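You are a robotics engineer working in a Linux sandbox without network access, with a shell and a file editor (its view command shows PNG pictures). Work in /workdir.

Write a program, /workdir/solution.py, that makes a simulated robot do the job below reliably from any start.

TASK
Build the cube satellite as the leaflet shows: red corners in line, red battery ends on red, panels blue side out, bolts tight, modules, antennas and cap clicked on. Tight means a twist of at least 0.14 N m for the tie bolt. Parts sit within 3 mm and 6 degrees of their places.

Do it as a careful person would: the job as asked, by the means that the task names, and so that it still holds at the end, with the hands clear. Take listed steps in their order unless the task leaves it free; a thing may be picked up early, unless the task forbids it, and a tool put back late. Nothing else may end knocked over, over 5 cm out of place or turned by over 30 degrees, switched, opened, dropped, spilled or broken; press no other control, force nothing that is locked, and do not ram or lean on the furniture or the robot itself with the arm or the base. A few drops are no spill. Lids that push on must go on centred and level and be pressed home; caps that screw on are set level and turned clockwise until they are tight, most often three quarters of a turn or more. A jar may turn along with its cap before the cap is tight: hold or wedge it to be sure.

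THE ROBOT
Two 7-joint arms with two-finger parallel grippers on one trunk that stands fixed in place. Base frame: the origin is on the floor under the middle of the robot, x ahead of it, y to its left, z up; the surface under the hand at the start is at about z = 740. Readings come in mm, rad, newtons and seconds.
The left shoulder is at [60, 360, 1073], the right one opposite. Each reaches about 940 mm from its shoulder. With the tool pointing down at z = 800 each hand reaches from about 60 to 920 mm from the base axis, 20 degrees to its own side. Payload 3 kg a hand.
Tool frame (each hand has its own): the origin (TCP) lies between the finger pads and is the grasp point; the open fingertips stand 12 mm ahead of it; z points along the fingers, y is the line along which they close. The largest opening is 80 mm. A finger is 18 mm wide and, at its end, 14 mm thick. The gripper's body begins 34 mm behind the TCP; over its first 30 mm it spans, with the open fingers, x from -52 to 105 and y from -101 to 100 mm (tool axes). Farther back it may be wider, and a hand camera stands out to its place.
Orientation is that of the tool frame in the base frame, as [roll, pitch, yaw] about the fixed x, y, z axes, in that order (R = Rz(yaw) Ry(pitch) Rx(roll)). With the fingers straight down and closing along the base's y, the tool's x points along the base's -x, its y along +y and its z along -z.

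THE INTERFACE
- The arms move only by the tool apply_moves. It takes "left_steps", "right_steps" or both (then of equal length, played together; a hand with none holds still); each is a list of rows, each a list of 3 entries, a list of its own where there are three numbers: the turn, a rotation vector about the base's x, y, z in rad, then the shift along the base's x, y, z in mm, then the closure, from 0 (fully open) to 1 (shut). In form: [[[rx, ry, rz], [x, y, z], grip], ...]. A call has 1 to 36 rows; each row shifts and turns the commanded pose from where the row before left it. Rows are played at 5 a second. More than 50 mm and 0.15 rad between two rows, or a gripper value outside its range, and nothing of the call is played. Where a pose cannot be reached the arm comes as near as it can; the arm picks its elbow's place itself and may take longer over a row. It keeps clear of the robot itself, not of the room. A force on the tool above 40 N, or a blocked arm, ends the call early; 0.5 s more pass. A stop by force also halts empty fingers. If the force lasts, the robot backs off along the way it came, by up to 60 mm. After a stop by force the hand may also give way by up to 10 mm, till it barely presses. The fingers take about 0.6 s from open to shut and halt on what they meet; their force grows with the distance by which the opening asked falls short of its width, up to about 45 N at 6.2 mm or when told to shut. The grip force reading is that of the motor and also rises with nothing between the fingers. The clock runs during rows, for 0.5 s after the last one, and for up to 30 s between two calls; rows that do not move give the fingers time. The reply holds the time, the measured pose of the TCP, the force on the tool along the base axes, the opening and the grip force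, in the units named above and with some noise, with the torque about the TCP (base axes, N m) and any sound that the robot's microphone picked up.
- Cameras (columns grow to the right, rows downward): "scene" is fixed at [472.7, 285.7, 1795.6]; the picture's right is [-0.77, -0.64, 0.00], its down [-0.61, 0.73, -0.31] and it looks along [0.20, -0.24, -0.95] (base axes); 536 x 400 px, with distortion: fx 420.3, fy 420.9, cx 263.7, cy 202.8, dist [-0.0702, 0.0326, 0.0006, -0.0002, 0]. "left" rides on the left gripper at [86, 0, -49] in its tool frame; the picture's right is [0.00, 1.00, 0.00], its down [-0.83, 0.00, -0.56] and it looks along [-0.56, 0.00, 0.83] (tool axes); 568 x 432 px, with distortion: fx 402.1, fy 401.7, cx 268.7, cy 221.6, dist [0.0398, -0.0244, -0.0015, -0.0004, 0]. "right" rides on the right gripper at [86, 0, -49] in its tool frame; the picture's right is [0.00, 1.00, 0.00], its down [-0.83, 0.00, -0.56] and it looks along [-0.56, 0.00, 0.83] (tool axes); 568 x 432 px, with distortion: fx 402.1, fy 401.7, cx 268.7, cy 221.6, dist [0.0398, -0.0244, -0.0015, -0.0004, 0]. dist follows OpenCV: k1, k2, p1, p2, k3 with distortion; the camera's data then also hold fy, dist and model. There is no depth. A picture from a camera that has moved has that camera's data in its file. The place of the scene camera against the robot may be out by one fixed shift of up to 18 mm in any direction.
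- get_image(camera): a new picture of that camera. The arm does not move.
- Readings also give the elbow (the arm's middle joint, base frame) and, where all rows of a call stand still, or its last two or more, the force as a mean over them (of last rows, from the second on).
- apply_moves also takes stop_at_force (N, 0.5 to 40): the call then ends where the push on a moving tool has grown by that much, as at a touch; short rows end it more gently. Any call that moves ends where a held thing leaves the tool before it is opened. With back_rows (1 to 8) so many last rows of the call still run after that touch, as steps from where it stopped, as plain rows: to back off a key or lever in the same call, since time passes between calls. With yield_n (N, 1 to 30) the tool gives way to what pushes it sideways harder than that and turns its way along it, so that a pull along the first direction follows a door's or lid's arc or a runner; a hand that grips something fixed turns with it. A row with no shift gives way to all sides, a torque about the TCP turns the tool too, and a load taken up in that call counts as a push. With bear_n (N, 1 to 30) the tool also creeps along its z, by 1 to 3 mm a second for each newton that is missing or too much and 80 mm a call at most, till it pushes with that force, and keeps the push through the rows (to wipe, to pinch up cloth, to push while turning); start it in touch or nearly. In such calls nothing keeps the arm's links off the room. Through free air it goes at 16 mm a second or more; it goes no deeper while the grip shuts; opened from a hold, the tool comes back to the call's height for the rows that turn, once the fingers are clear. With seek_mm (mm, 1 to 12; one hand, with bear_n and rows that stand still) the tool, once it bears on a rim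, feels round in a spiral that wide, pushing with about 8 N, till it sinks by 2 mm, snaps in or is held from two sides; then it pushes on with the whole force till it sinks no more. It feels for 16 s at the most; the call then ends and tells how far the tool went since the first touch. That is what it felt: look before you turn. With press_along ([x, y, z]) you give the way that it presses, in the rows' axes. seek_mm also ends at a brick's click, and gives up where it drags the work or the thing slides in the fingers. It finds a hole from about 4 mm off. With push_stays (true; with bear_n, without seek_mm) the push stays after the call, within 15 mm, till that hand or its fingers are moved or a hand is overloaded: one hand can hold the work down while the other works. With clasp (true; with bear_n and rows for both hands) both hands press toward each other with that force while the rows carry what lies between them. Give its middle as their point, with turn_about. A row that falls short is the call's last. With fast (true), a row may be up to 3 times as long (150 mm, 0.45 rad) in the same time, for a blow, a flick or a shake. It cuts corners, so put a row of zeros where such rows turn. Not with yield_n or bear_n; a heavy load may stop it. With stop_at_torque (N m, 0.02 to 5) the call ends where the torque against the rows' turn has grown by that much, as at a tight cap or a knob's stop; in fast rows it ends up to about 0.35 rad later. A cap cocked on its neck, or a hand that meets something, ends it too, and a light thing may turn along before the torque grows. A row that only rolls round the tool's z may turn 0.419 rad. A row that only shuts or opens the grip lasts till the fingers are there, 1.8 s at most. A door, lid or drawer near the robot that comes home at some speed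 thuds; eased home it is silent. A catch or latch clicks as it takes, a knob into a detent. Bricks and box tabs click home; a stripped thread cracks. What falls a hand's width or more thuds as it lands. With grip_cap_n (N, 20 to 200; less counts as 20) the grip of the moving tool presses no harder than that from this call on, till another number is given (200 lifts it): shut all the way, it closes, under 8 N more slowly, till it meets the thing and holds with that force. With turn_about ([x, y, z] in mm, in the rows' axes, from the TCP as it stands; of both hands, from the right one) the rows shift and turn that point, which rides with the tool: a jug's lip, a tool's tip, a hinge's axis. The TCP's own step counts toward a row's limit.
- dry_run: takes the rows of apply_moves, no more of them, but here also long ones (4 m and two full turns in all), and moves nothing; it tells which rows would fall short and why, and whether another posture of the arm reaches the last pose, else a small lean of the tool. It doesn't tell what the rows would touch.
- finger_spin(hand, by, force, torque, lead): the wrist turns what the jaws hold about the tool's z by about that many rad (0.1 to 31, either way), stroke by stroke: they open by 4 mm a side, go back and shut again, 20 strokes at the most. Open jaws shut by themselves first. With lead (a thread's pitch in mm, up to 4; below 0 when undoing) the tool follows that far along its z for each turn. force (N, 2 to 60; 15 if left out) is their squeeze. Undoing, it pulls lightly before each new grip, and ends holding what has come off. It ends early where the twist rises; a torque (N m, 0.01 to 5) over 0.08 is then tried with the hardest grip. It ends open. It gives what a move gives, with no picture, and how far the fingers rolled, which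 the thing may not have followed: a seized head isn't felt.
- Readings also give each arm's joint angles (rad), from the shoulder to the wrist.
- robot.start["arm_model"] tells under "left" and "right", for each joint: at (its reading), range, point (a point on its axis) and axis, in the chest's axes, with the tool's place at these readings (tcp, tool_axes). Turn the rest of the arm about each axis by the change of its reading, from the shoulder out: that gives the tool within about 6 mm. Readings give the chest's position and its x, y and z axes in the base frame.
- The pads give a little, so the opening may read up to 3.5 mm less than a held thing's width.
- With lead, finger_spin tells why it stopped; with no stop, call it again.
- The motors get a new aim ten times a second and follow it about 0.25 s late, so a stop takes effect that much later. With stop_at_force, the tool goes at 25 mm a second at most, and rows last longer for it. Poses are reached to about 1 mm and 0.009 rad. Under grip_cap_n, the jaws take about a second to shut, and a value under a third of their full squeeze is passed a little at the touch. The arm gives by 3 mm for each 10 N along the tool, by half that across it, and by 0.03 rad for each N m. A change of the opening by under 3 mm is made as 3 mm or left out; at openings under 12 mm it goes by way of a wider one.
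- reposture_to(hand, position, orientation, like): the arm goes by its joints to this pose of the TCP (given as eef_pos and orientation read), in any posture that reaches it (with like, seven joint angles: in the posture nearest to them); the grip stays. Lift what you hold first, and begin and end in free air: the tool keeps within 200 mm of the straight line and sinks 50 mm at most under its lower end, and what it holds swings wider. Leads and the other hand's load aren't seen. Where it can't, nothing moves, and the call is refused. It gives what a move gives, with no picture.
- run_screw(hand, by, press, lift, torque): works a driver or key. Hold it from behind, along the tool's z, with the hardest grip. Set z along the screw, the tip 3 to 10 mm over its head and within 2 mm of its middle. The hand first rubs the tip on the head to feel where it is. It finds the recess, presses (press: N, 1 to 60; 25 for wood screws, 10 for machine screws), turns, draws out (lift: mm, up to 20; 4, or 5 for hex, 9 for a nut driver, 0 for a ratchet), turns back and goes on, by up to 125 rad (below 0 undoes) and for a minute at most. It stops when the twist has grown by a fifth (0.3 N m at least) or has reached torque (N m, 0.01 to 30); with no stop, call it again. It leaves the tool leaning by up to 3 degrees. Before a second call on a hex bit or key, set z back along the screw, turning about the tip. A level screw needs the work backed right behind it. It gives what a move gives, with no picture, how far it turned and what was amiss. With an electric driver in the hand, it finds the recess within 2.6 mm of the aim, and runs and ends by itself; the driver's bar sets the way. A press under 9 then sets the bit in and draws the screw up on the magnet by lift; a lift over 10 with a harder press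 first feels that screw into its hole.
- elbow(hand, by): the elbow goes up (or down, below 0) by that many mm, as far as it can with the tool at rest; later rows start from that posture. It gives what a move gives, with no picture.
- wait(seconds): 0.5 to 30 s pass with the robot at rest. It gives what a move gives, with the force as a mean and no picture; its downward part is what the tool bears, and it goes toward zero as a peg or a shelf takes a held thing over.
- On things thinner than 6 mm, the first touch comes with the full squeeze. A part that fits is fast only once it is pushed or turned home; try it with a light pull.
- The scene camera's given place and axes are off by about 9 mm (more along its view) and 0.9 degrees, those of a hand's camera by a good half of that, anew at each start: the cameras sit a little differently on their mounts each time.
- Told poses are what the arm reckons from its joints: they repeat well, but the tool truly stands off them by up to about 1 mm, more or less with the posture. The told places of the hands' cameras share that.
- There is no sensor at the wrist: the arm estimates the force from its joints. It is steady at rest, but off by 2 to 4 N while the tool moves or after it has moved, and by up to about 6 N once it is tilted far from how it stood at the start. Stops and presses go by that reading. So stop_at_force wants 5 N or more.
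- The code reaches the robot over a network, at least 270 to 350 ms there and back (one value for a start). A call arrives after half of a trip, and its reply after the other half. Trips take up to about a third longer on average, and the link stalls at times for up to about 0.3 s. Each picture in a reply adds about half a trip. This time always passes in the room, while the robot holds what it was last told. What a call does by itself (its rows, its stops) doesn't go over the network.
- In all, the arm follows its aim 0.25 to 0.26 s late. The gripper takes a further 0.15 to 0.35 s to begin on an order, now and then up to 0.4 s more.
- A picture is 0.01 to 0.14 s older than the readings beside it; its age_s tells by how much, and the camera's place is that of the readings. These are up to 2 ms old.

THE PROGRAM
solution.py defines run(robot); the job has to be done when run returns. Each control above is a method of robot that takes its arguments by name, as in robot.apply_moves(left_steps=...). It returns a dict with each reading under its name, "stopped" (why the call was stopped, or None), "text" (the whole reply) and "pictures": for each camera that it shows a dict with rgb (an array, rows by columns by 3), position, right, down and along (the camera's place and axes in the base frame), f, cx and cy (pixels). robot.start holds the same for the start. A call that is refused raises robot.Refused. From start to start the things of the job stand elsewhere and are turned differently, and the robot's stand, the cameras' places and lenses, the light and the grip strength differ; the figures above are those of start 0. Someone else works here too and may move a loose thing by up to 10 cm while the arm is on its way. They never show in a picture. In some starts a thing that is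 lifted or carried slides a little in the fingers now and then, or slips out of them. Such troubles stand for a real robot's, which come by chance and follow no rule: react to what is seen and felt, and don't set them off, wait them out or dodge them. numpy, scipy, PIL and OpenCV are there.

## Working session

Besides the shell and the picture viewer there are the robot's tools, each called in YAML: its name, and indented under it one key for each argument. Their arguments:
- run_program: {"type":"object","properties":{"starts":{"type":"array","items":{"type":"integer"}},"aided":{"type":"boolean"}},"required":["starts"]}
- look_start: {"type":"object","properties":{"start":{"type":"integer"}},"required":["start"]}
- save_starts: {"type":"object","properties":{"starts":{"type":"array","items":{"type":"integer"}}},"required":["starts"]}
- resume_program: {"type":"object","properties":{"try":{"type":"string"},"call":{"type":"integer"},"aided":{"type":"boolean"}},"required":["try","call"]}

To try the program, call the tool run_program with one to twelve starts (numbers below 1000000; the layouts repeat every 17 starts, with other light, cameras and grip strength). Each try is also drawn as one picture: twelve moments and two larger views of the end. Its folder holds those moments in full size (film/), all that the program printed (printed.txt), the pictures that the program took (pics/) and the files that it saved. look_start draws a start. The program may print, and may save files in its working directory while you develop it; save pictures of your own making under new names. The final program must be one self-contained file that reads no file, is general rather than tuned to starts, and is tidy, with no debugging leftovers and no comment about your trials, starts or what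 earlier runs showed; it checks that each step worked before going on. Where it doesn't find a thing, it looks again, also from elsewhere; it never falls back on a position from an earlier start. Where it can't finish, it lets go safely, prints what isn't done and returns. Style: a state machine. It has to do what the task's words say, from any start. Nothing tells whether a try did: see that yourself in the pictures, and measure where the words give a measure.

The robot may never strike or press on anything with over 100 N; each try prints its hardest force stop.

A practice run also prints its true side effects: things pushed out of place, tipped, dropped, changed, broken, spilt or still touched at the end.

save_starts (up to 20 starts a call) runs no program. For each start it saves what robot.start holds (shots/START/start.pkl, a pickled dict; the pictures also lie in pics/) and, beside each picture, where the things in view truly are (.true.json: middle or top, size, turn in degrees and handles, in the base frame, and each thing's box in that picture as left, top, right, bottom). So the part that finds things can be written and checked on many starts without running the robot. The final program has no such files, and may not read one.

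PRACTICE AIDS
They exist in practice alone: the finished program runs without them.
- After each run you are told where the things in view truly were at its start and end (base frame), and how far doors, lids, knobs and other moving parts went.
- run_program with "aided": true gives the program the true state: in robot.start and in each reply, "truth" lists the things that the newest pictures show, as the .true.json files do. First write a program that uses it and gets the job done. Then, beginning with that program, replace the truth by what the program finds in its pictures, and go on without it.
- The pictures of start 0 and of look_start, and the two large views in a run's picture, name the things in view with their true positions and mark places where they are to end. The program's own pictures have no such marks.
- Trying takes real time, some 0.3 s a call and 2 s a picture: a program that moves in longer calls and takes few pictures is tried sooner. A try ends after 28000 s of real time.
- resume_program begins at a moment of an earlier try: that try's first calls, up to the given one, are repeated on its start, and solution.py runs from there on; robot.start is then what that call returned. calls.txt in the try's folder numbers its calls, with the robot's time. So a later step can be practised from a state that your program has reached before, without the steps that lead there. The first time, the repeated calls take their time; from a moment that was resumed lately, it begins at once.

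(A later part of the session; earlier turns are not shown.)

```bash
cd /workdir; cat src/g_hands.py src/d_arm.py
```

```text
# ------------------------------------------------------ moving and looking

class Hands:
    """Both arms. One works at a time, while the other waits at its side."""

    def __init__(self, robot, world):
        self.world = world
        self.arms = [Arm(robot, 'left'), Arm(robot, 'right')]

    def park(self, arm):
        if not arm.parked:
            arm.move(*self.world.ground().route(arm, arm.home, None))
            arm.parked = True

    def take_turn(self, arm):
        for other in self.arms:
            if other is not arm:
                self.park(other)
        self.arm = arm

    def travel(self, arm, goal, opening, load=None):
        self.take_turn(arm)
        arm.parked, arm.opening = False, opening
        arm.move(*self.world.ground().route(arm, goal, load))

    def view(self, arm, target, distance, side, lean):
        """A picture of a point from about the wished view, or None where the arm cannot get there."""
        ground, (x, y, _) = self.world.ground(), target - arm.shoulder
        for farther, flatter in sorted(itertools.product(range(5), range(6)), key=sum):
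            hand = tool(yaw=np.degrees(np.arctan2(y, x)) + side, lean=lean - 8 * flatter)
            hand = shifted(hand, target - placed(hand @ arm.mount, (0, 0, distance + 25 * farther)))
            if arm.slack(hand) > 12 and arm.strain(hand) < 4 and ground.hand_lift(hand, OPEN, 20, 20) < 0:
                self.travel(arm, hand, OPEN)
                return arm.look()
        return None

    def views_of(self, target, distance, sides=(0, 65, -65)):
        """Yields pictures of a point from several sides."""
        arm = min(self.arms, key=lambda arm: norm(target - arm.shoulder) + 100 * arm.parked)
        for side in sides:
            picture = self.view(arm, target, distance, side, 12)
            if picture:
                yield picture

    def sweep(self):
        """Yields pictures of the whole table, each round from another side."""
        near = ((650, 130), (650, 370), (840, 370), (840, 130))
        wide = ((620, 20), (620, 260), (620, 500), (820, 520), (900, 280), (820, 20))
        for side, spots in ((0, near), (50, wide), (-50, wide)):
            for arm in sorted(self.arms, key=lambda arm: arm.parked):
                for x, y in spots:
                    picture = self.view(arm, np.array([x, arm.sign * y, TABLE]), 310, -side * arm.sign, 10)
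                    if picture:
                        yield picture


# -------------------------------------------------------------------- arms

OPEN = 80.0
PALM = Body([box(21, 101, (-110, -34)), box((-52, 0), 17, (-82, -45)), box((0, 112), 18, (-85, -42)),
             rod(0, 0, 46, (-207, -110)), rod(0, 0, 65, (-280, -150))])
TABLE_COLOUR = np.array([1, 0.97, 0.91])


class Mishap(Exception):
    """A step did not go as planned."""


class Slip(Mishap):
    """The part has left the fingers."""


class Arm:
    """One arm with its fingers and its camera."""

    def __init__(self, robot, side):
        self.robot, self.side = robot, side
        self.sign = 1 if side == 'left' else -1
        self.shoulder = np.add(robot.start['chest position'], robot.start['arm_model'][side]['point'][0])
        self.home = tool(*(self.shoulder + (340, 160 * self.sign, -70)))
        self.mount, self.bias = MOUNT, np.zeros(3)
        self.read(robot.start)
        self.aim, self.opening, self.parked, self.sounds = self.pose, OPEN, False, ''
        gain = TABLE_COLOUR / np.median(robot.start['pictures'][side]['rgb'].reshape(-1, 3), axis=0).clip(1)
        self.gain = gain / gain.mean()

    def read(self, reply):
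        axes = Rotation.from_euler('xyz', reply[f'{self.side}_orientation']).as_matrix()
        self.pose = pose(reply[f'{self.side}_eef_pos'] + self.bias, axes)
        self.gap, self.push = reply[f'{self.side}_finger_gap'], norm(reply[f'{self.side}_contact_force'])
        self.stopped, self.text = reply['stopped'], reply['text']

    def call(self, control, **arguments):
        try:
            self.read(getattr(self.robot, control)(**arguments))
        except self.robot.Refused as refusal:
            raise Mishap(f'{control} was refused: {refusal}') from refusal
        self.sounds += ''.join(line for line in self.text.splitlines() if 'heard' in line)

    def correct_by(self, shift):
        """Adds a shift to all readings of the hand's place from now on."""
        self.bias, self.pose, self.aim = self.bias + shift, shifted(self.pose, shift), shifted(self.aim, shift)

    def heard_click(self):
        """Whether something has clicked since the last time of asking."""
        sounds, self.sounds = self.sounds, ''
        return 'snap' in sounds or 'click' in sounds

    def look(self):
        raw = self.robot.get_image(camera=self.side)['pictures'][self.side]
        return Picture(raw, self.pose, self.mount, self.gain, self.gap)

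    def slack(self, hands):
        """How many mm of reach are left at these poses of the hand."""
        along = hands[..., :3, 2]
        wrist = hands[..., :3, 3] - 207 * along - self.shoulder
        axial = (wrist * along).sum(-1)
        return 719 - np.hypot(axial, norm(wrist - axial[..., None] * along, axis=-1) - 88)

    def roll(self, hands):
        """The hand's yaw as the wrist can take it, and how far that is from the middle of its range."""
        wrist = hands[..., :3, 3] - 207 * hands[..., :3, 2] - self.shoulder
        middle = np.degrees(np.arctan2(wrist[..., 1], wrist[..., 0])) - 45 * self.sign
        yaw = np.degrees(np.arctan2(-hands[..., 1, 0] - hands[..., 0, 1], hands[..., 1, 1] - hands[..., 0, 0]))
        roll = (yaw - middle + 180) % 360 - 180
        return middle + roll, roll

    def strain(self, hands, rise=0.0):
        """How awkward these poses are, also when raised; endless where they are out of reach."""
        slack = np.minimum(self.slack(hands), self.slack(shifted(hands, UP * rise)))
        yaw, roll = self.roll(hands)
        lean = 180 - tilt_of(hands)
        strain = ((lean / 30) ** 2 + np.maximum(20 - slack, 0) / 10 + np.maximum(abs(roll) - 135, 0) / 25
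                  + 0.15 * (1 - np.cos(np.radians(yaw))))
        return np.where((slack > 5) & (abs(roll) < 163) & (lean < 55), strain, np.inf)

    def between(self, a, b, step, angle=0.14):
        """Evenly spaced poses after a and up to b."""
        ends = []
        for hand in (a, b):
            yaw = self.roll(hand)[0]
            lean = turn_of(hand[:3, :3] @ tool(yaw=yaw)[:3, :3].T)
            ends.append(np.r_[hand[:3, 3], lean, yaw])
        change = ends[1] - ends[0]
        turns = norm(change[3:6]) + abs(np.radians(change[6]))
        count = int(np.ceil(max(norm(change[:3]) / step, turns / angle, 1)))
        return [pose(mix[:3], turn(mix[3:6]) @ tool(yaw=mix[6])[:3, :3])
                for mix in np.linspace(*ends, count + 1)[1:]]

    def rows(self, way, step, angle=0.145):
        poses = [self.aim]
        for goal in way:
            poses += self.between(poses[-1], goal, step, angle)
        return [[turn_of(b[:3, :3] @ a[:3, :3].T).tolist(), (b[:3, 3] - a[:3, 3]).tolist(), 1 - self.opening / OPEN]
                for a, b in zip(poses, poses[1:])]

    def reaches(self, *way):
        rows = self.rows(way, 250, 0.7)
        try:
            return 'fall short' not in self.robot.dry_run(**{f'{self.side}_steps': rows})['text']
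        except self.robot.Refused:
            return True

    def move(self, *way, step=40, force=None):
        """Goes through the poses. With a force it may end at a touch, and tells whether it did."""
        rows = self.rows(way + way[-1:], step)
        options = {'stop_at_force': force} if force else {}
        for first in range(0, len(rows), 36):
            self.call('apply_moves', **{f'{self.side}_steps': rows[first:first + 36]}, **options)
            if self.stopped:
                self.aim = self.pose
                if 'left the tool' in self.stopped:
                    raise Slip(self.stopped)
                if force and 'force' in self.stopped:
                    return True
                raise Mishap(self.stopped)
        miss, angle = apart(way[-1], self.pose)
        if self.push > 9:
            self.aim = way[-1]
            if force:
                return True
        else:
            self.aim = self.pose if miss > 2.5 else halfway(way[-1], self.pose)
        if miss > 6 or angle > 4:
            raise Mishap('the hand did not arrive')
        return False

    def rise(self, by, step=25):
        self.move(shifted(self.aim, UP * by), step=step)

    def jaws(self, opening):
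        self.opening = opening
        self.call('apply_moves', **{f'{self.side}_steps': [[[0, 0, 0], [0, 0, 0], 1 - opening / OPEN]] * 3})
        if self.stopped:
            self.aim = self.pose

    def spin(self, by, torque):
        """Turns a bolt clockwise with the fingers, and tells whether it came tight."""
        self.call('finger_spin', hand=self.side, by=by, force=15, torque=torque, lead=1.0)
        self.aim, self.opening = self.pose, min(self.gap, OPEN)
        return 'rose to the torque' in self.text
```

```bash
cd /workdir; cat src/c_vision.py
```

```text
# ------------------------------------------------------------------ vision

MOUNT = pose((86, 0, -49), np.array([[0, 1, 0], [-0.8269, 0, -0.5624], [-0.5624, 0, 0.8269]]).T)
Fit = namedtuple('Fit', 'pose edges colour count')

# How freely a fit may shift (mm) and turn (rad) a thing along its frame's axes.
STANDING = (20, 20, 0.05, 0.001, 0.001, 0.5)
CLOSE_UP = (20, 20, 0.3, 0.002, 0.002, 0.5)
UNCALIBRATED = (20, 20, 6, 0.015, 0.015, 0.5)
LOOSE = (20, 20, 10, 0.2, 0.2, 0.5)
LEANING = (2, 2, 0.2, 0.05, 0.05, 0.04)
SETTLED = (2, 2, 1.5, 0.03, 0.03, 0.03)
FIXED = (1.2, 1.2, 0.5, 0.002, 0.002, 0.003)
GRIPPED = (1.5, 0.08, 0.2, 0.006, 0.012, 0.01)
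SLID = (2, 0.08, 6, 0.006, 0.03, 0.01)
PADS = (2, 2, 2, 0.005, 0.005, 0.005)


def merit(fit):
    return (fit.edges + 0.5 * fit.colour) * min(1, fit.count / 24)


def is_sure(fit, shape):
    return merit(fit) >= shape.sure and fit.edges > 0.55 and fit.count > 0.15 * len(shape.edge)


def confirms(fit, shape, expected):
    """Whether a fit is good enough; less will do where it lies just as expected."""
    miss = norm(placed(fit.pose, shape.centre) - placed(expected, shape.centre))
    return is_sure(fit, shape) or (merit(fit) > 0.7 and fit.edges > 0.45 and miss < 3)


@functools.lru_cache(maxsize=None)
def fingers(gap):
    """Both fingers at this opening, in the tool's frame."""
    steps = ((14, (-5, 12)), (16.4, (-9, -5)), (20, (-15, -9)), (26, (-34, -15)))
    return Body([box(8.75, (side * gap / 2, side * (gap / 2 + thickness)), z)
                 for side in (1, -1) for thickness, z in steps])


def ramp(values, middle, width):
    return np.clip((values - middle) / width + 0.5, 0, 1)


class Picture:
    """A hand camera's picture without distortion and colour cast."""

    def __init__(self, raw, hand, mount, gain, gap=None):
        self.raw, self.mount, self.gap = raw, mount, gap
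        self.focal = np.array([raw['f'], raw.get('fy', raw['f'])])
        self.centre = np.array([raw['cx'], raw['cy']])
        self.size = np.array(raw['rgb'].shape[1::-1])
        lens = np.diag([*self.focal, 1])
        lens[:2, 2] = self.centre
        maps = cv2.initUndistortRectifyMap(lens, np.array(raw.get('dist', np.zeros(5)), float), None,
                                           lens, tuple(map(int, self.size)), cv2.CV_32FC1)
        self.valid = ((maps[0] > 3) & (maps[0] < self.size[0] - 4)
                      & (maps[1] > 3) & (maps[1] < self.size[1] - 4))
        rgb = cv2.remap(np.float32(raw['rgb']), *maps, cv2.INTER_CUBIC, borderMode=cv2.BORDER_REPLICATE)
        rgb = np.maximum(rgb, 0) * np.float32(gain)
        self.rgb = cv2.GaussianBlur(rgb / max(60, float(np.median(rgb[::8, ::8]))), (0, 0), 0.6)
        self.maps = {}
        self.taken_from(hand)

    def taken_from(self, hand):
        self.hand, self.camera = hand, hand @ self.mount
        self.eye, self.axes = self.camera[:3, 3], self.camera[:3, :3]
        self.hiders = [] if self.gap is None else [(fingers(round(self.gap)), hand, 2)]

    def project(self, points):
        local = (points - self.eye) @ self.axes
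        depth = np.maximum(local[..., 2:], 1)
        return local[..., :2] / depth * self.focal + self.centre, depth[..., 0]

    def ray(self, pixel):
        return self.axes @ np.append((pixel - self.centre) / self.focal, 1)

    def sample(self, image, pixels):
        """The nearest values of an image, 0 outside the picture."""
        u = np.clip(pixels[..., 0] + 0.5, 0, self.size[0] - 1).astype(int)
        v = np.clip(pixels[..., 1] + 0.5, 0, self.size[1] - 1).astype(int)
        return image[v, u] * self.valid[v, u]

    def sees(self, points, scene):
        """Which points lie in the picture with nothing of the scene before them."""
        shown = self.sample(self.valid, self.project(points)[0])
        for body, where, grow in self.hiders + [(*s, -0.15) for s in scene]:
            back = inv(where)
            eye, rays = placed(back, self.eye), (points - self.eye) @ where[:3, :3]
            test = shown & (norm(np.cross(unit(rays), body.centre - eye), axis=1) < body.radius + 4)
            if test.any():
                reach = 1 - 0.8 / norm(rays[test], axis=1)
                shown[test] = body.first_hit(eye, rays[test], grow) > reach
        return shown

    def hsv(self):
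        return cv2.split(cv2.cvtColor(self.rgb, cv2.COLOR_RGB2HSV))

    def colour(self, name):
        """How much each pixel is of that colour, from 0 to 1."""
        if name not in self.maps:
            hue, saturation, value = self.hsv
            if name == 'dark':
                self.maps[name] = 1 - ramp(value, 0.62, 0.2)
            else:
                middle, width, least = HUES[name]
                least *= 1 - 0.45 * ramp(value, 1.45, 0.5)  # Glare bleaches a colour.
                self.maps[name] = (ramp(saturation, least, 0.15) * ramp(value, 0.12, 0.08)
                                   * (1 - ramp(abs((hue - middle + 180) % 360 - 180), width, 6)))
        return self.maps[name]

    def flow(self, blur):
        """The smoothed direction of the edges, as the cosine and sine of twice their angle."""
        if blur not in self.maps:
            root = np.sqrt(self.rgb)
            gx, gy = cv2.Sobel(root, -1, 1, 0, scale=1 / 8), cv2.Sobel(root, -1, 0, 1, scale=1 / 8)
            xx, yy, xy = (cv2.transform(m, np.ones((1, 3))) for m in (gx * gx, gy * gy, gx * gy))
            weight = max(1, 0.6 * blur) / (xx + yy + 0.03 ** 2)
            self.maps[blur] = [cv2.GaussianBlur(m * weight, (0, 0), blur) for m in (yy - xx, -2 * xy)]
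        return self.maps[blur]

    def patches(self, colour):
        """Middle and area in pixels of each patch of a colour."""
        mask = np.uint8(self.colour(colour) > 0.5)
        if colour == 'dark':
            mask = cv2.morphologyEx(mask, cv2.MORPH_OPEN, np.ones((7, 7), np.uint8))
        else:
            mask = cv2.morphologyEx(mask, cv2.MORPH_CLOSE, np.ones((7, 7), np.uint8))
        _, _, stats, middles = cv2.connectedComponentsWithStats(mask)
        return list(zip(middles[1:], stats[1:, cv2.CC_STAT_AREA]))


class Edges:
    """The picture's edges that lie across a shape's visible edge points."""

    def __init__(self, picture, shape, where, scene, reach):
        points, along = shape.outline(where, picture.eye)
        shown = picture.sees(points, [(shape, where)] + scene)
        shown &= norm(np.cross(unit(points - picture.eye), along), axis=1) > 0.2
        self.points, along = points[shown], along[shown]
        pixels, depth = picture.project(self.points)
        tangent = unit(picture.project(self.points + 0.2 * along)[0] - pixels)
        normal = tangent[:, ::-1] * (-1, 1)
        # Pixels along the normal for each mm that a point moves.
        self.gain = np.c_[normal * picture.focal, -(normal * (pixels - picture.centre)).sum(1)]
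        self.gain = self.gain / depth[:, None] @ picture.axes.T
        steps = np.arange(-reach - 1, reach + 1.1, 0.5)
        self.strength = self.offset = np.zeros((len(pixels), len(steps) - 4))
        if not len(pixels):
            return
        profile = 0
        for side in (-1.5, 0, 1.5):
            grid = np.float32((pixels + side * tangent)[:, None] + normal[:, None] * steps[:, None])
            profile += cv2.remap(picture.rgb, grid[..., 0], grid[..., 1], cv2.INTER_CUBIC,
                                 borderMode=cv2.BORDER_REPLICATE) / 3
        slope = norm(profile[:, 2:] - profile[:, :-2], axis=2)
        before, here, after = slope[:, :-2], slope[:, 1:-1], slope[:, 2:]
        contrast = here / (0.4 + profile[:, 2:-2].mean(2))
        self.strength = np.sqrt(contrast) * ((here > before) & (here >= after) & (contrast > 0.03))
        self.offset = steps[2:-2] + 0.25 * (before - after) / np.minimum(before - 2 * here + after, -1e-9)

    def misses(self, shift, width):
        """Distance to the likeliest edge once the points have shifted, and its weight."""
        miss = self.offset - shift[:, None]
        best = (self.strength / (1 + (miss / width) ** 2)).argmax(1)
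        rows = np.arange(len(best))
        miss, strength = miss[rows, best], self.strength[rows, best]
        return miss * (strength > 0), np.minimum(strength / 0.3, 1) / (1 + (miss / width) ** 2) ** 2

    def slopes(self, frame):
        """Pixels for each shift along and turn about the frame's axes."""
        axes = frame[:3, :3]
        return np.c_[self.gain @ axes, np.cross(self.points - frame[:3, 3], self.gain) @ axes]

    def matched(self):
        return ((self.strength > 0) & (abs(self.offset) < 1)).any(1)


def solve(edges, slopes, so_far, freedom, widths):
    """The step that best lays the points on the edges, held back by freedom."""
    stiffness = 4 / np.square(freedom)
    step = np.zeros(len(freedom))
    for width in widths:
        matrix, vector = np.diag(stiffness), -stiffness * (so_far + step)
        for some, slope in zip(edges, slopes):
            miss, weight = some.misses(slope @ step, width)
            matrix += slope.T * weight @ slope
            vector += slope.T @ (weight * miss)
        step += np.linalg.solve(matrix, vector)
    return step


def judge(pictures, shape, where, scene):
    """How well the edges and the colours of a shape at this pose show in the pictures."""
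    matched, shares = [], {}
    points, normals = placed(where, shape.face), shape.normal @ where[:3, :3].T
    for picture in pictures:
        matched.extend(Edges(picture, shape, where, scene, 2).matched())
        shown = (unit(picture.eye - points) * normals).sum(1) > 0.2
        shown[shown] = picture.sees(points[shown], [(shape, where)] + scene)
        pixels = picture.project(points)[0]
        for name in set(shape.face_colour[shown]):
            shares.setdefault(name, []).extend(
                picture.sample(picture.colour(name), pixels[shown & (shape.face_colour == name)]))
    shares = [np.mean(values) for values in shares.values() if len(values) >= 4]
    return Fit(where, np.mean(matched or [0]), np.mean(shares or [0.5]), len(matched))


def refine(pictures, shape, where, scene, freedom, frame=None, reaches=(7, 4, 2), prior=None):
    """Fits a shape to the edges near a pose. The freedom counts from prior, in frame."""
    prior = where if prior is None else prior
    frame = pose(prior[:3, 3]) if frame is None else frame
    local = inv(frame) @ where @ inv(prior) @ frame
    twist = np.r_[local[:3, 3], turn_of(local[:3, :3])]
    for reach in reaches:
        edges = [Edges(picture, shape, where, scene, reach) for picture in pictures]
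        pivot = shifted(frame, frame[:3, :3] @ twist[:3])
        twist += solve(edges, [some.slopes(pivot) for some in edges], twist, freedom,
                       np.geomspace(0.7 * reach, max(0.7, 0.25 * reach), 4))
        where = nudged(prior, twist, frame)
    return judge(pictures, shape, where, scene)


def rough_scores(picture, shape, poses, blur):
    """A quick measure of agreement for many poses at once."""
    local = np.float32(inv(picture.camera) @ poses)
    axes, origin = local[:, :3, :3].transpose(0, 2, 1), local[:, None, :3, 3]
    eye = -(axes @ origin.transpose(0, 2, 1))[..., 0]

    def facing(points, normals):
        return eye @ normals.T > (points * normals).sum(1)

    def flatten(points):
        return points[..., :2] / np.maximum(points[..., 2:], 1)

    some = np.linspace(0, len(shape.edge) - 1, min(len(shape.edge), 220)).astype(int)
    points, along = np.float32(shape.edge[some]) @ axes + origin, np.float32(shape.along[some]) @ axes
    rounded = shape.side[some] != 0
    points[:, rounded] += shape.side[some][rounded, None] * unit(
        np.cross(along[:, rounded], points[:, rounded]))
    shown = facing(shape.edge[some], shape.flanks[0][some]) | facing(shape.edge[some], shape.flanks[1][some])
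    flat = flatten(points)
    du, dv = (along[..., k] - flat[..., k] * along[..., 2] for k in (0, 1))
    cosine, sine = (picture.sample(m, flat * picture.focal + picture.centre) for m in picture.flow(blur))
    agreement = (cosine * (du * du - dv * dv) + sine * 2 * du * dv) / (du * du + dv * dv + 1e-6)
    score = (agreement * shown).sum(1) / (shown.sum(1) + 1)
    names = set(shape.face_colour)
    for name in names:
        some = np.flatnonzero(shape.face_colour == name)
        some = some[np.linspace(0, len(some) - 1, min(len(some), 50)).astype(int)]
        pixels = flatten(np.float32(shape.face[some]) @ axes + origin) * picture.focal + picture.centre
        shown = facing(shape.face[some], shape.normal[some])
        share = (picture.sample(picture.colour(name), pixels) * shown).sum(1) + 0.5
        score += 0.7 * share / (shown.sum(1) + 1) / len(names)
    return score


def scattered(poses, shape, spread_by, frame, random):
    """Each pose and many at random around it, spread along and about the frame's axes."""
    poses = np.repeat(poses, 40, axis=0)
    twists = random.normal(size=(len(poses), 6)) * spread_by
    twists[::40] = 0
    if frame is None:
        pivots = poses[:, :3, :3] @ shape.centre + poses[:, :3, 3]
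    else:
        twists, pivots = twists @ np.kron(np.eye(2), frame[:3, :3].T), frame[:3, 3]
    turns = turn(twists[:, 3:])
    poses[:, :3, :3] = turns @ poses[:, :3, :3]
    poses[:, :3, 3] = (turns @ (poses[:, :3, 3] - pivots)[..., None])[..., 0] + pivots + twists[:, :3]
    return poses


def best_guesses(pictures, shape, poses, spread_by, frame=None):
    """Scatters poses around the best ones, ever closer, and returns a few different ones."""
    random = np.random.default_rng(0)
    probes = shape.edge[::len(shape.edge) // 8]
    for blur, count, scale in ((5, 12, 1), (5, 8, 0.6), (2, 8, 0.35), (2, 6, 0.2), (1, 3, 0)):
        scores = sum(rough_scores(picture, shape, poses, blur) for picture in pictures)
        marks = probes @ poses[:, :3, :3].transpose(0, 2, 1) + poses[:, None, :3, 3]
        best = []
        while len(best) < count and np.isfinite(scores).any():
            index = scores.argmax()
            best.append(poses[index])
            scores[norm(marks - marks[index], axis=2).mean(1) < 0.02 * blur * shape.radius + 1] = -np.inf
        poses = scattered(best, shape, np.multiply(spread_by, scale), frame, random)
    return best


def track(pictures, shape, where, scene, freedom, frame=None):
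    """The best fit of a shape that is known to be near a pose."""
    spread_by = np.minimum(freedom, (4, 4, 4, 0.12, 0.12, 0.08))
    guesses = [where] + best_guesses(pictures, shape, np.array([where] * 6), spread_by, frame)
    return max((refine(pictures, shape, guess, scene, freedom, frame, (4, 2, 2), where)
                for guess in guesses), key=merit)


def search(pictures, shape, rests, scene, freedom=STANDING, levels=(TABLE,)):
    """Fits of a shape to each fitting patch of its key colour, the best first.

    rests are the poses in which it may lie on one of the levels, but for place and yaw.
    """
    fits, tried = [], []
    spread_by = np.minimum(freedom, [0.07 * shape.radius + 1.5] * 2 + [3, 0.15, 0.15, 0.09])
    yaws = np.array([at(yaw=yaw) for yaw in range(0, 360, 10)])
    for picture in pictures:
        for pixel, area in picture.patches(shape.key):
            ray, poses = picture.ray(pixel), []
            for rest, anchor, level in itertools.product(rests, shape.anchors, levels):
                depth = (level + placed(rest, anchor)[2] - picture.eye[2]) / min(ray[2], -1e-3)
                if 40 < depth < 700 and 0.2 < area * depth ** 2 / picture.focal.prod() / shape.area < 3:
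                    spot = picture.eye + depth * ray
                    turned = yaws @ rest
                    turned[:, :3, 3] = spot - turned[:, :3, :3] @ anchor
                    poses.extend(turned)
            if not poses or any(norm(spot - other) < 8 for other in tried):
                continue
            tried.append(spot)
            fit = max((refine(pictures, shape, guess, scene, freedom)
                       for guess in best_guesses(pictures, shape, np.array(poses), spread_by)), key=merit)
            if fit.edges > 0.35:
                fits.append(max(fit, track(pictures, shape, fit.pose, scene, freedom), key=merit))
    return sorted(fits, key=merit, reverse=True)


def calibrate(sightings, jig):
    """The camera's true mount and the jig's pose.

    A sighting is a shape, its pose before the camera, and the hand's pose; None for what rides on the hand.
    """
    def unpack(x):
        return MOUNT @ pose(x[:3], turn(x[3:6] / 500)), jig @ at(*x[6:])

    def misses(x):
        mount, where = unpack(x)
        result = [x / (10, 10, 10, 10, 10, 10, 99, 99, 0.3, 99)]
        for shape, seen, hand in sightings:
            expected = inv(mount) if hand is None else inv(hand @ mount) @ where
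            a, b = placed(seen, shape.marks), placed(expected, shape.marks)
            result.append((unit(a) - unit(b)).ravel() * (1500 if hand is None else 600))
        return np.concatenate(result)

    return unpack(least_squares(misses, np.zeros(10), loss='soft_l1').x)
```

```bash
cd /workdir; cat src/e_parts.py src/f_world.py
```

```text
# ------------------------------------------------------------------- parts

# hand is the tool's pose in the part's frame. A rough grip only serves to move a part on the table.
Grip = namedtuple('Grip', 'hand width opening cost rough', defaults=[False])
HALF_TURN = (0, 180)
ANY_TURN = range(0, 360, 15)
# The shut fingers with their lowest edge on a point, and the fingers around a bolt's head.
PUSHES = np.array([tool(yaw=yaw, lean=lean) @ at(-8.75 * np.sign(-lean), 0, -12)
                   for yaw in ANY_TURN for lean in (0, -8, 8, -14, 14, -20, 20)])
TURNING = np.array([tool(z=114, yaw=yaw, lean=lean) for yaw in ANY_TURN for lean in (0, -2.5, -5)])


def grips(frame, leans, width, opening, cost=0.0, back=None):
    """Grips that close along the frame's y and lean about it, the camera on either side.

    The fingertips end level with the frame or, given back, the pads are that far behind its origin.
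    A raised camera is preferred: it sees best where a part stands over its place.
    """
    result = []
    for yaw, lean in itertools.product(HALF_TURN, leans):
        hand, angle = tool(yaw=yaw, lean=lean), np.radians(lean)
        hand = hand @ at(z=-3.5 - (back or 0))
        if back is None:
            hand = shifted(hand, UP * (8.5 * np.cos(angle) + 8.75 * abs(np.sin(angle))))
        result.append(Grip(frame @ hand, width, opening, cost + (0.4 - lean / 40) * (lean < 0)))
    return result


class Kind:
    """A kind of part: how it is gripped, which turns leave it the same and how it can lie on the table.

    ways_up are pairs of pitch and roll, the usual one first.
    """

    def __init__(self, name, shape, all_grips, turns=(0,), ways_up=((0, 0),), clicks=False):
        self.name, self.shape, self.grips, self.clicks = name, shape, all_grips, clicks
        self.spins = np.array([at(yaw=yaw) for yaw in turns])
        self.is_round = len(turns) > 2
        self.rests = [self.lying(at(pitch=pitch, roll=roll)) for pitch, roll in ways_up]

    def lying(self, where, level=0.0):
        return shifted(where, UP * (level - self.shape.lowest(where)))

    def levelled(self, where):
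        """The same pose; a round part on its side is rolled until its x is level."""
        if not self.is_round or abs(where[2, 2]) > 0.7:
            return where
        x = unit(np.cross(UP, where[:3, 2]))
        return pose(where[:3, 3], np.transpose([x, np.cross(where[:3, 2], x), where[:3, 2]]))

    def unspun(self, where, before):
        """A newly fitted pose; a round part keeps the turn about its axis that it had before."""
        if not self.is_round:
            return where
        return pose(where[:3, 3], turn(np.cross(before[:3, 2], where[:3, 2])) @ before[:3, :3])

    def apart(self, a, b):
        """The shift of the middle from pose b to a and the angle between them, but for the part's symmetry."""
        shift = placed(a, self.shape.centre) - placed(b, self.shape.centre)
        if self.is_round:
            return shift, tilt_of(inv(a) @ b)
        return shift, min(apart(a, b @ spin)[1] for spin in self.spins)


def kinds(shapes):
    slight, any_way = (0, -10, 10, -20, 20), [*range(-180, 180, 10), -25, 25, -35, 35]
    steep = (0, -6, 6, -12, 12, -18, 18, -24, 24, -30, 30, -36, 36, -42, 42)
    sink = grips(at(12, 0, 9.5, 90), slight, 20, 32) + grips(at(13, 0, 12), steep, 36, 40, 1.2)
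    block = grips(at(z=10), any_way, 30, 44, back=6) + grips(at(z=10, yaw=90), any_way, 16, 30, 1.5, back=6.5)
    block += [grip._replace(rough=True) for yaw in (-28, -14, 14, 28)
              for grip in grips(at(z=10, yaw=yaw), (0, 15, 30, -15), 32, 46, 1, back=6)]
    lying = at(roll=-90) @ at(z=-5.5)
    sides = ((0, 0), (90, 0), (0, 90), (0, 180))
    return {kind.name: kind for kind in (
        Kind('yellow deck', shapes.yellow, grips(at(0, 0, 6.5, 90), slight + (-30, 30), 11.8, 28)),
        Kind('green deck', shapes.green, sink),
        Kind('blue deck', shapes.blue, sink),
        Kind('top plate', shapes.top, [grip for yaw in range(0, 180, 15)
                                       for grip in grips(at(0, 0, 7.2, yaw), steep, 23.6, 40)]),
        Kind('orange module', shapes.orange, block, HALF_TURN, sides, clicks=True),
        Kind('purple module', shapes.purple, block, HALF_TURN, sides, clicks=True),
        Kind('cell', shapes.cell, grips(lying @ at(yaw=90), slight, 18, 30) + grips(lying, (0,), 64, 74, 0.5),
             ANY_TURN, ((0, 90),)),
        Kind('panel', shapes.panel, grips(at(z=71), steep, 70.4, 77, back=0) + grips(at(0, 0, 60, 90), steep, 2, 14, 0.5)),
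        Kind('bolt', shapes.bolt, grips(at(z=98.5), steep[:9], 19.4, 30)
             + grips(at(z=105.5), (-40, 40), 19.4, 34, 2, back=6), ANY_TURN, ((0, 0), (0, 86))),
        Kind('cap', shapes.cap, grips(at(z=8), any_way, 29, 44, back=5.5), ANY_TURN,
             ((0, 0), (0, 180), (0, 90)), clicks=True),
        Kind('antenna', shapes.antenna, grips(at(z=37), steep[:11], 4, 22)
             + grips(at(z=11), (-44, 44), 13.4, 28, 2, back=8), ANY_TURN, ((0, 0), (0, 90)), clicks=True))}


class Thing:
    """A part, a holder or the jig. Its pose is None while it is held or not found."""

    def __init__(self, name, shape, kind=None):
        self.name, self.shape, self.kind = name, shape, kind
        self.pose = self.last_seen = self.place = None
        self.fast = False

    def seen_at(self, where):
        self.pose = self.kind.levelled(where) if self.kind else where
        self.last_seen = placed(where, self.shape.centre)


class Place:
    """Where a part can go: seat is its pose in the host's frame, or in the base frame.

    The part begins to enter at mouth, is surely in at inside and is let go at release, all heights above the seat.
    """

    def __init__(self, kind, host, seat, mouth, release=0.0, aside=0.0):
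        self.kind, self.host, self.seat = kind, host, seat
        self.mouth, self.release, self.aside = mouth, release, aside
        self.inside = max((mouth + release) / 2, mouth - 20)

    @property
    def pose(self):
        return self.host.pose @ self.seat if self.host else self.seat

    def above(self, height):
        """The part's pose on its way in."""
        return shifted(self.pose, UP * height + self.aside * self.pose[:3, 0])

    def height_of(self, part):
        """How high a part stands above the seat, or None if it has not entered."""
        shift, angle = self.kind.apart(part.pose, self.pose)
        entered = norm(shift[:2]) < 2.5 + 0.05 * shift[2] and angle < 6 and shift[2] < self.mouth - 1
        return shift[2] if entered else None


class Holder(Thing):
    """A fixture that holds the parts of one kind at the start."""

    def __init__(self, name, shape, kind, slots, mouth, release, area):
        super().__init__(name, shape)
        self.holds, self.full = kind, filled(shape, kind.shape, slots, area)
        self.rest = pose(axes=slots[0][:3, :3])
        self.slots = [[Place(kind, self, pose(slot[:3, 3]) @ at(yaw=yaw) @ self.rest, mouth, release)
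                       for yaw in HALF_TURN] for slot in slots]


def leaflet(jig, parts):
    """The places of the parts, in the order of the leaflet."""
    yellow, green, blue, top, orange, purple, cell, panel, bolt, cap, antenna = (parts[name] for name in (
        'yellow deck', 'green deck', 'blue deck', 'top plate', 'orange module', 'purple module',
        'cell', 'panel', 'bolt', 'cap', 'antenna'))
    storey, socket = at(z=STOREY), at(-26, 0, 3.5)
    return [
        Place(yellow.kind, jig, at(), 5),
        *(Place(cell.kind, yellow, at(29.5 * side, 0, 12, roll=90), 14, 9.5, 1.5 * side) for side in (1, -1)),
        Place(green.kind, yellow, storey, 4.5),
        Place(orange.kind, green, socket, 5.5, 2),
        Place(blue.kind, green, storey, 4.5),
        Place(purple.kind, blue, socket, 5.5, 2),
        *(Place(panel.kind, blue, at(yaw=yaw) @ at(-SLOT, 0, -2 * STOREY), 3 * STOREY, 36)
          for yaw in (-90, 180, 90, 0)),
        Place(top.kind, blue, storey, 4.5),
        *(Place(bolt.kind, top, at(HOLE * a, HOLE * b, -89), 95, 20) for a, b in CORNERS),
        Place(cap.kind, top, at(z=8), 13.5),
        *(Place(antenna.kind, top, at(x, 0, 6), 8) for x in (PEG, -PEG))]


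# ------------------------------------------------------- world and planning

HOVER = 45.0
# hand is the tool's pose at the pick, spin the part's turn at its place.
Move = namedtuple('Move', 'cost arm grip hand spin place')
NO_MOVE = Move(np.inf, None, None, None, None, None)


class Ground:
    """The highest points of the things, for keeping the hand above them."""

    def __init__(self, scene, floor=TABLE):
        points = np.vstack([np.zeros((0, 3))] + [placed(where, shape.skin) for shape, where in scene])
        points = points[np.argsort(-points[:, 2])]
        self.points = points[np.unique(np.round(points[:, :2]) @ (1, 1e4), return_index=True)[1]]
        self.floor = floor

    def lift(self, body, where, margin):
        """How far a body has to rise to be above everything."""
        bottom, middle = body.lowest(where) - margin, placed(where, body.centre)
        near = self.points[self.points[:, 2] > bottom]
        near = near[norm(near[:, :2] - middle[:2], axis=1) < body.radius + 2 * margin]
        hits = body.first_hit(placed(inv(where), near), where[2, :3], margin)
        return max(self.floor - bottom, -hits.min(initial=np.inf))

    def hand_lift(self, hand, opening, finger_margin, palm_margin):
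        return max(self.lift(fingers(round(opening, 1)), hand, finger_margin), self.lift(PALM, hand, palm_margin))

    def crowding(self, hand, opening):
        """The cost of coming down to a pose of the hand; endless where it would touch."""
        if self.hand_lift(hand, opening, 0.2, 5) > 0:
            return np.inf
        return 1.5 * (self.lift(PALM, hand, 12) > 0) + 0.5 * (self.lift(fingers(round(opening + 6, 1)), hand, 0.2) > 0)

    def route(self, arm, goal, load):
        """Poses that lead to a goal just high enough; load is a shape with its pose in the hand, or None."""
        way = [arm.aim] + arm.between(arm.aim, goal, 30)
        heights = np.array([hand[2, 3] for hand in way])
        lifts = [max(self.hand_lift(hand, arm.opening, 12, 15),
                     self.lift(load[0], hand @ load[1], 12) if load else -np.inf) for hand in way]
        clear = np.maximum(heights, maximum_filter1d(heights + lifts, 3))
        clear = np.minimum(np.maximum.accumulate(clear), np.maximum.accumulate(clear[::-1])[::-1])
        way = [shifted(hand, UP * lift) for hand, lift in zip(way, clear - heights)]
        return way + [way[-1], goal] if clear[-1] > heights[-1] + 1 else way


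class World:
    """All things and what is known of their poses."""

    def __init__(self):
        shapes = Catalogue()
        kind = kinds(shapes)
        self.jig, self.pads = Thing('jig', shapes.jig), shapes.pads
        self.holders = [
            Holder('cradle', shapes.cradle, kind['cell'], CELL_SLOTS, 5, 0, 950),
            Holder('bolt block', shapes.bolt_block, kind['bolt'], BOLT_SLOTS, 40, 10, 400),
            Holder('antenna stand', shapes.antenna_stand, kind['antenna'], ANTENNA_SLOTS, 9, 0, 250),
            Holder('panel rack', shapes.panel_rack, kind['panel'], PANEL_SLOTS, 12, 0, 4000)]
        counts = {holder.holds.name: len(holder.slots) for holder in self.holders}
        self.parts = [Thing(name, kind[name].shape, kind[name]) for name in kind for _ in range(counts.get(name, 1))]
        self.things = [self.jig] + self.holders + self.parts
        self.places = leaflet(self.jig, {part.name: part for part in self.parts})
        self.calibrated = self.surveyed = False

    def holder_of(self, part):
        return next((holder for holder in self.holders if holder.holds is part.kind), None)

    def scene(self, *without):
        return [(thing.shape, thing.pose) for thing in self.things if thing.pose is not None and thing not in without]

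    def anchor(self, picture, host, *loose):
        """Corrects where a picture was taken by how a holder, or the jig with its storeys, shows in it.

        loose are things in the way, as shapes with rough poses. Gives the arm's error at that pose.
        """
        things = [host] if host in self.holders else [self.jig] + [
            part for part in self.parts if part.place and part.name.endswith(('deck', 'plate'))]
        shape, where = stacked(*(thing.shape for thing in things)), things[0].pose
        picture.hiders += [(*thing, 1.5) for thing in loose]
        fit = track([picture], shape, where, self.scene(*things), FIXED)
        error = (fit.pose[:3, 3] - where[:3, 3]) * confirms(fit, shape, where)
        picture.taken_from(shifted(picture.hand, -error))
        return error

    def ground(self, *without):
        """Until all things are found, the hand stays above the tallest there could be."""
        return Ground(self.scene(*without), TABLE if self.surveyed else TABLE + 125)

    def is_vacant(self, shape, where, *without):
        """Whether a shape at this pose would be clear of the insides of the known things."""
        points = placed(where, 0.9 * shape.skin[::5] + 0.1 * shape.centre)
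        for other, other_where in self.scene(*without):
            local = placed(inv(other_where), points)
            if norm(local.mean(0) - other.centre) < other.radius + shape.radius:
                twin = other is shape and norm(local.mean(0) - shape.skin.mean(0)) < 12
                if twin or (other.colour_at(local) != '').mean() > 0.2:
                    return False
        return True

    def leaflet_risk(self, hands):
        """The cost of hand poses that reach to where the leaflet may lean, behind the jig."""
        corners = (hands @ np.transpose([(112, 0, -42, 1), (0, 101, -34, 1), (0, -101, -34, 1)]))
        beyond = corners[..., 0, :] - self.jig.pose[0, 3] - 135 - 0.55 * (corners[..., 2, :] - TABLE)
        return np.clip(beyond.max(-1) / 20, 0, 1)

    def free_spots(self, part):
        """A few spots on the table amid the known things with room for a part and a hand."""
        known = np.float32([thing.last_seen[:2] for thing in self.things if thing.last_seen is not None])
        hull, points = cv2.convexHull(known), self.ground().points[::4]
        grid = itertools.product(*(np.arange(low, high, 20) for low, high in zip(known.min(0), known.max(0))))
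        grid = np.array([spot for spot in grid if cv2.pointPolygonTest(hull, tuple(map(float, spot)), False) > 0])
        needed = np.maximum(part.shape.radius, 75 * (points[:, 2] > TABLE + 36))
        room = np.array([(norm(points[:, :2] - spot, axis=1) - needed).min() for spot in grid])
        score = np.minimum(room, 45) - 0.12 * norm(grid - self.jig.pose[:2, 3], axis=1) - 0.1 * grid[:, 0]
        spots = []
        for index in np.argsort(-score):
            if room[index] > 5 and all(norm(grid[index] - spot) > 110 for spot in spots):
                spots.append(grid[index])
        return spots[:3]


class Planner:
    """Chooses arm and grip for a part, and a stop on the way where no grip serves for both ends."""

    def __init__(self, world, arms, part, *ignored):
        self.world, self.arms, self.part, self.kind = world, arms, part, part.kind
        self.ground = world.ground(part, *ignored)
        self.all_hands = self.kind.spins @ np.array([grip.hand for grip in self.kind.grips])[:, None]
        self.crowdings = {}
        self.barred = set()

    def strain(self, arm, hands, rise):
        return arm.strain(hands, rise) + self.world.leaflet_risk(hands)

    def cheapest(self, hands, strains, opening):
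        """The least cost among some poses of the hand, and the index of that pose."""
        best = np.inf, None
        for index in np.argsort(strains):
            if strains[index] >= best[0]:
                break
            key = hands[index].tobytes(), opening
            if key not in self.crowdings:
                self.crowdings[key] = self.ground.crowding(hands[index], opening)
            if strains[index] + self.crowdings[key] < best[0]:
                best = strains[index] + self.crowdings[key], index
        return best

    def direct(self, start, place):
        """The best move from a pose of the part to a place."""
        picks, puts = start @ self.all_hands, place.above(place.release) @ self.all_hands
        options = []
        for arm in self.arms:
            here, there = self.strain(arm, picks, HOVER), self.strain(arm, puts, place.mouth - place.release + 15)
            for k, grip in enumerate(self.kind.grips):
                if grip.rough and place.host:
                    continue
                extra = grip.cost + 0.3 * arm.parked + 3 * ((arm.side, grip.hand.tobytes()) in self.barred)
                options.append((extra + here[k].min() + there[k].min(), extra, arm, k, here[k], there[k]))
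        best = NO_MOVE
        for least, extra, arm, k, here, there in sorted(options, key=lambda option: option[0]):
            if least >= best.cost:
                break
            grip = self.kind.grips[k]
            pick_cost, i = self.cheapest(picks[k], here, grip.opening)
            put_cost, j = self.cheapest(puts[k], there + pick_cost, grip.width + 1.5)
            if extra + put_cost < best.cost:
                spin = self.kind.spins[j] @ inv(self.kind.spins[i])
                best = Move(extra + put_cost, arm, grip, picks[k, i], spin, place)
        return best

    def holder_stops(self):
        others = [part.pose[:3, 3] for part in self.world.parts if part is not self.part and part.pose is not None]
        holder = self.world.holder_of(self.part)
        return [place for slot in (holder.slots if holder else ()) for place in slot
                if all(norm(place.pose[:3, 3] - other) > 12 for other in others)]

    def table_stops(self, rest, tips=(0,)):
        """Places on the table in a way of lying. A part set down tipped falls flat by itself."""
        tipped = [at(pitch=tip) for tip in tips] + [at(roll=tip) for tip in tips if tip]
        return [Place(self.kind, None, self.kind.lying(at(*spot, 0, yaw) @ tip @ rest, TABLE), 0)
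                for spot in self.world.free_spots(self.part) for yaw in range(0, 360, 45) for tip in tipped]

    def by_way_of(self, start, stops, place):
        best = NO_MOVE
        for stop in stops:
            first = self.direct(start, stop)
            if first.cost + 2 < best.cost:
                total = first.cost + 2 + self.direct(stop.pose, place).cost
                best = min(best, first._replace(cost=total), key=lambda move: move.cost)
        return best

    def righting(self, start):
        """A move that lays a fallen part down nearer to its usual way up."""
        def askew(where):
            return np.degrees(np.arccos(np.clip(where[2, :3] @ self.kind.rests[0][2, :3], -1, 1)))

        rests = [rest for rest in self.kind.rests if askew(rest) < askew(start) - 30]
        stops = self.holder_stops() or [
            stop for rest in rests for stop in self.table_stops(rest, (0, -12, 12, -24, 24))]
        moves = [self.direct(start, stop) for stop in stops if askew(start) > 20]
        return min(moves, key=lambda move: move.cost + (askew(move.place.pose) / 20 if move.place else 0),
                   default=NO_MOVE)

    def out_of_the_way(self):
        """The best move to a free spot on the table."""
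        rest = self.kind.lying(pose(axes=self.part.pose[:3, :3]))
        return min((self.direct(self.part.pose, stop) for stop in self.table_stops(rest)),
                   key=lambda move: move.cost, default=NO_MOVE)

    def plan(self, place, barred):
        start, self.barred = self.part.pose, barred
        move = self.direct(start, place)
        if move is NO_MOVE:
            move = self.by_way_of(start, self.holder_stops() or self.table_stops(self.kind.rests[0]), place)
        return self.righting(start) if move.arm is None else move

    def with_part_held(self, arm, held, width, places):
        """The best place and turn for a part as it sits in the fingers."""
        best = NO_MOVE
        for place in places:
            hands = place.above(place.release) @ self.kind.spins @ inv(held)
            cost, k = self.cheapest(hands, self.strain(arm, hands, place.mouth - place.release + 15), width + 1.5)
            if cost < best.cost:
                best = NO_MOVE._replace(cost=cost, spin=self.kind.spins[k], place=place)
        return best

    def working_pose(self, hands, opening):
        """The arm and the pose among these that suit best for working on the part."""
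        options = [(*self.cheapest(hands, self.strain(arm, hands, 25) + 0.7 * arm.parked, opening), arm)
                   for arm in self.arms]
        cost, index, arm = min(options, key=lambda option: option[0])
        if index is None:
            raise Mishap(f'no hand gets at the {self.part.name}')
        return arm, hands[index]
```

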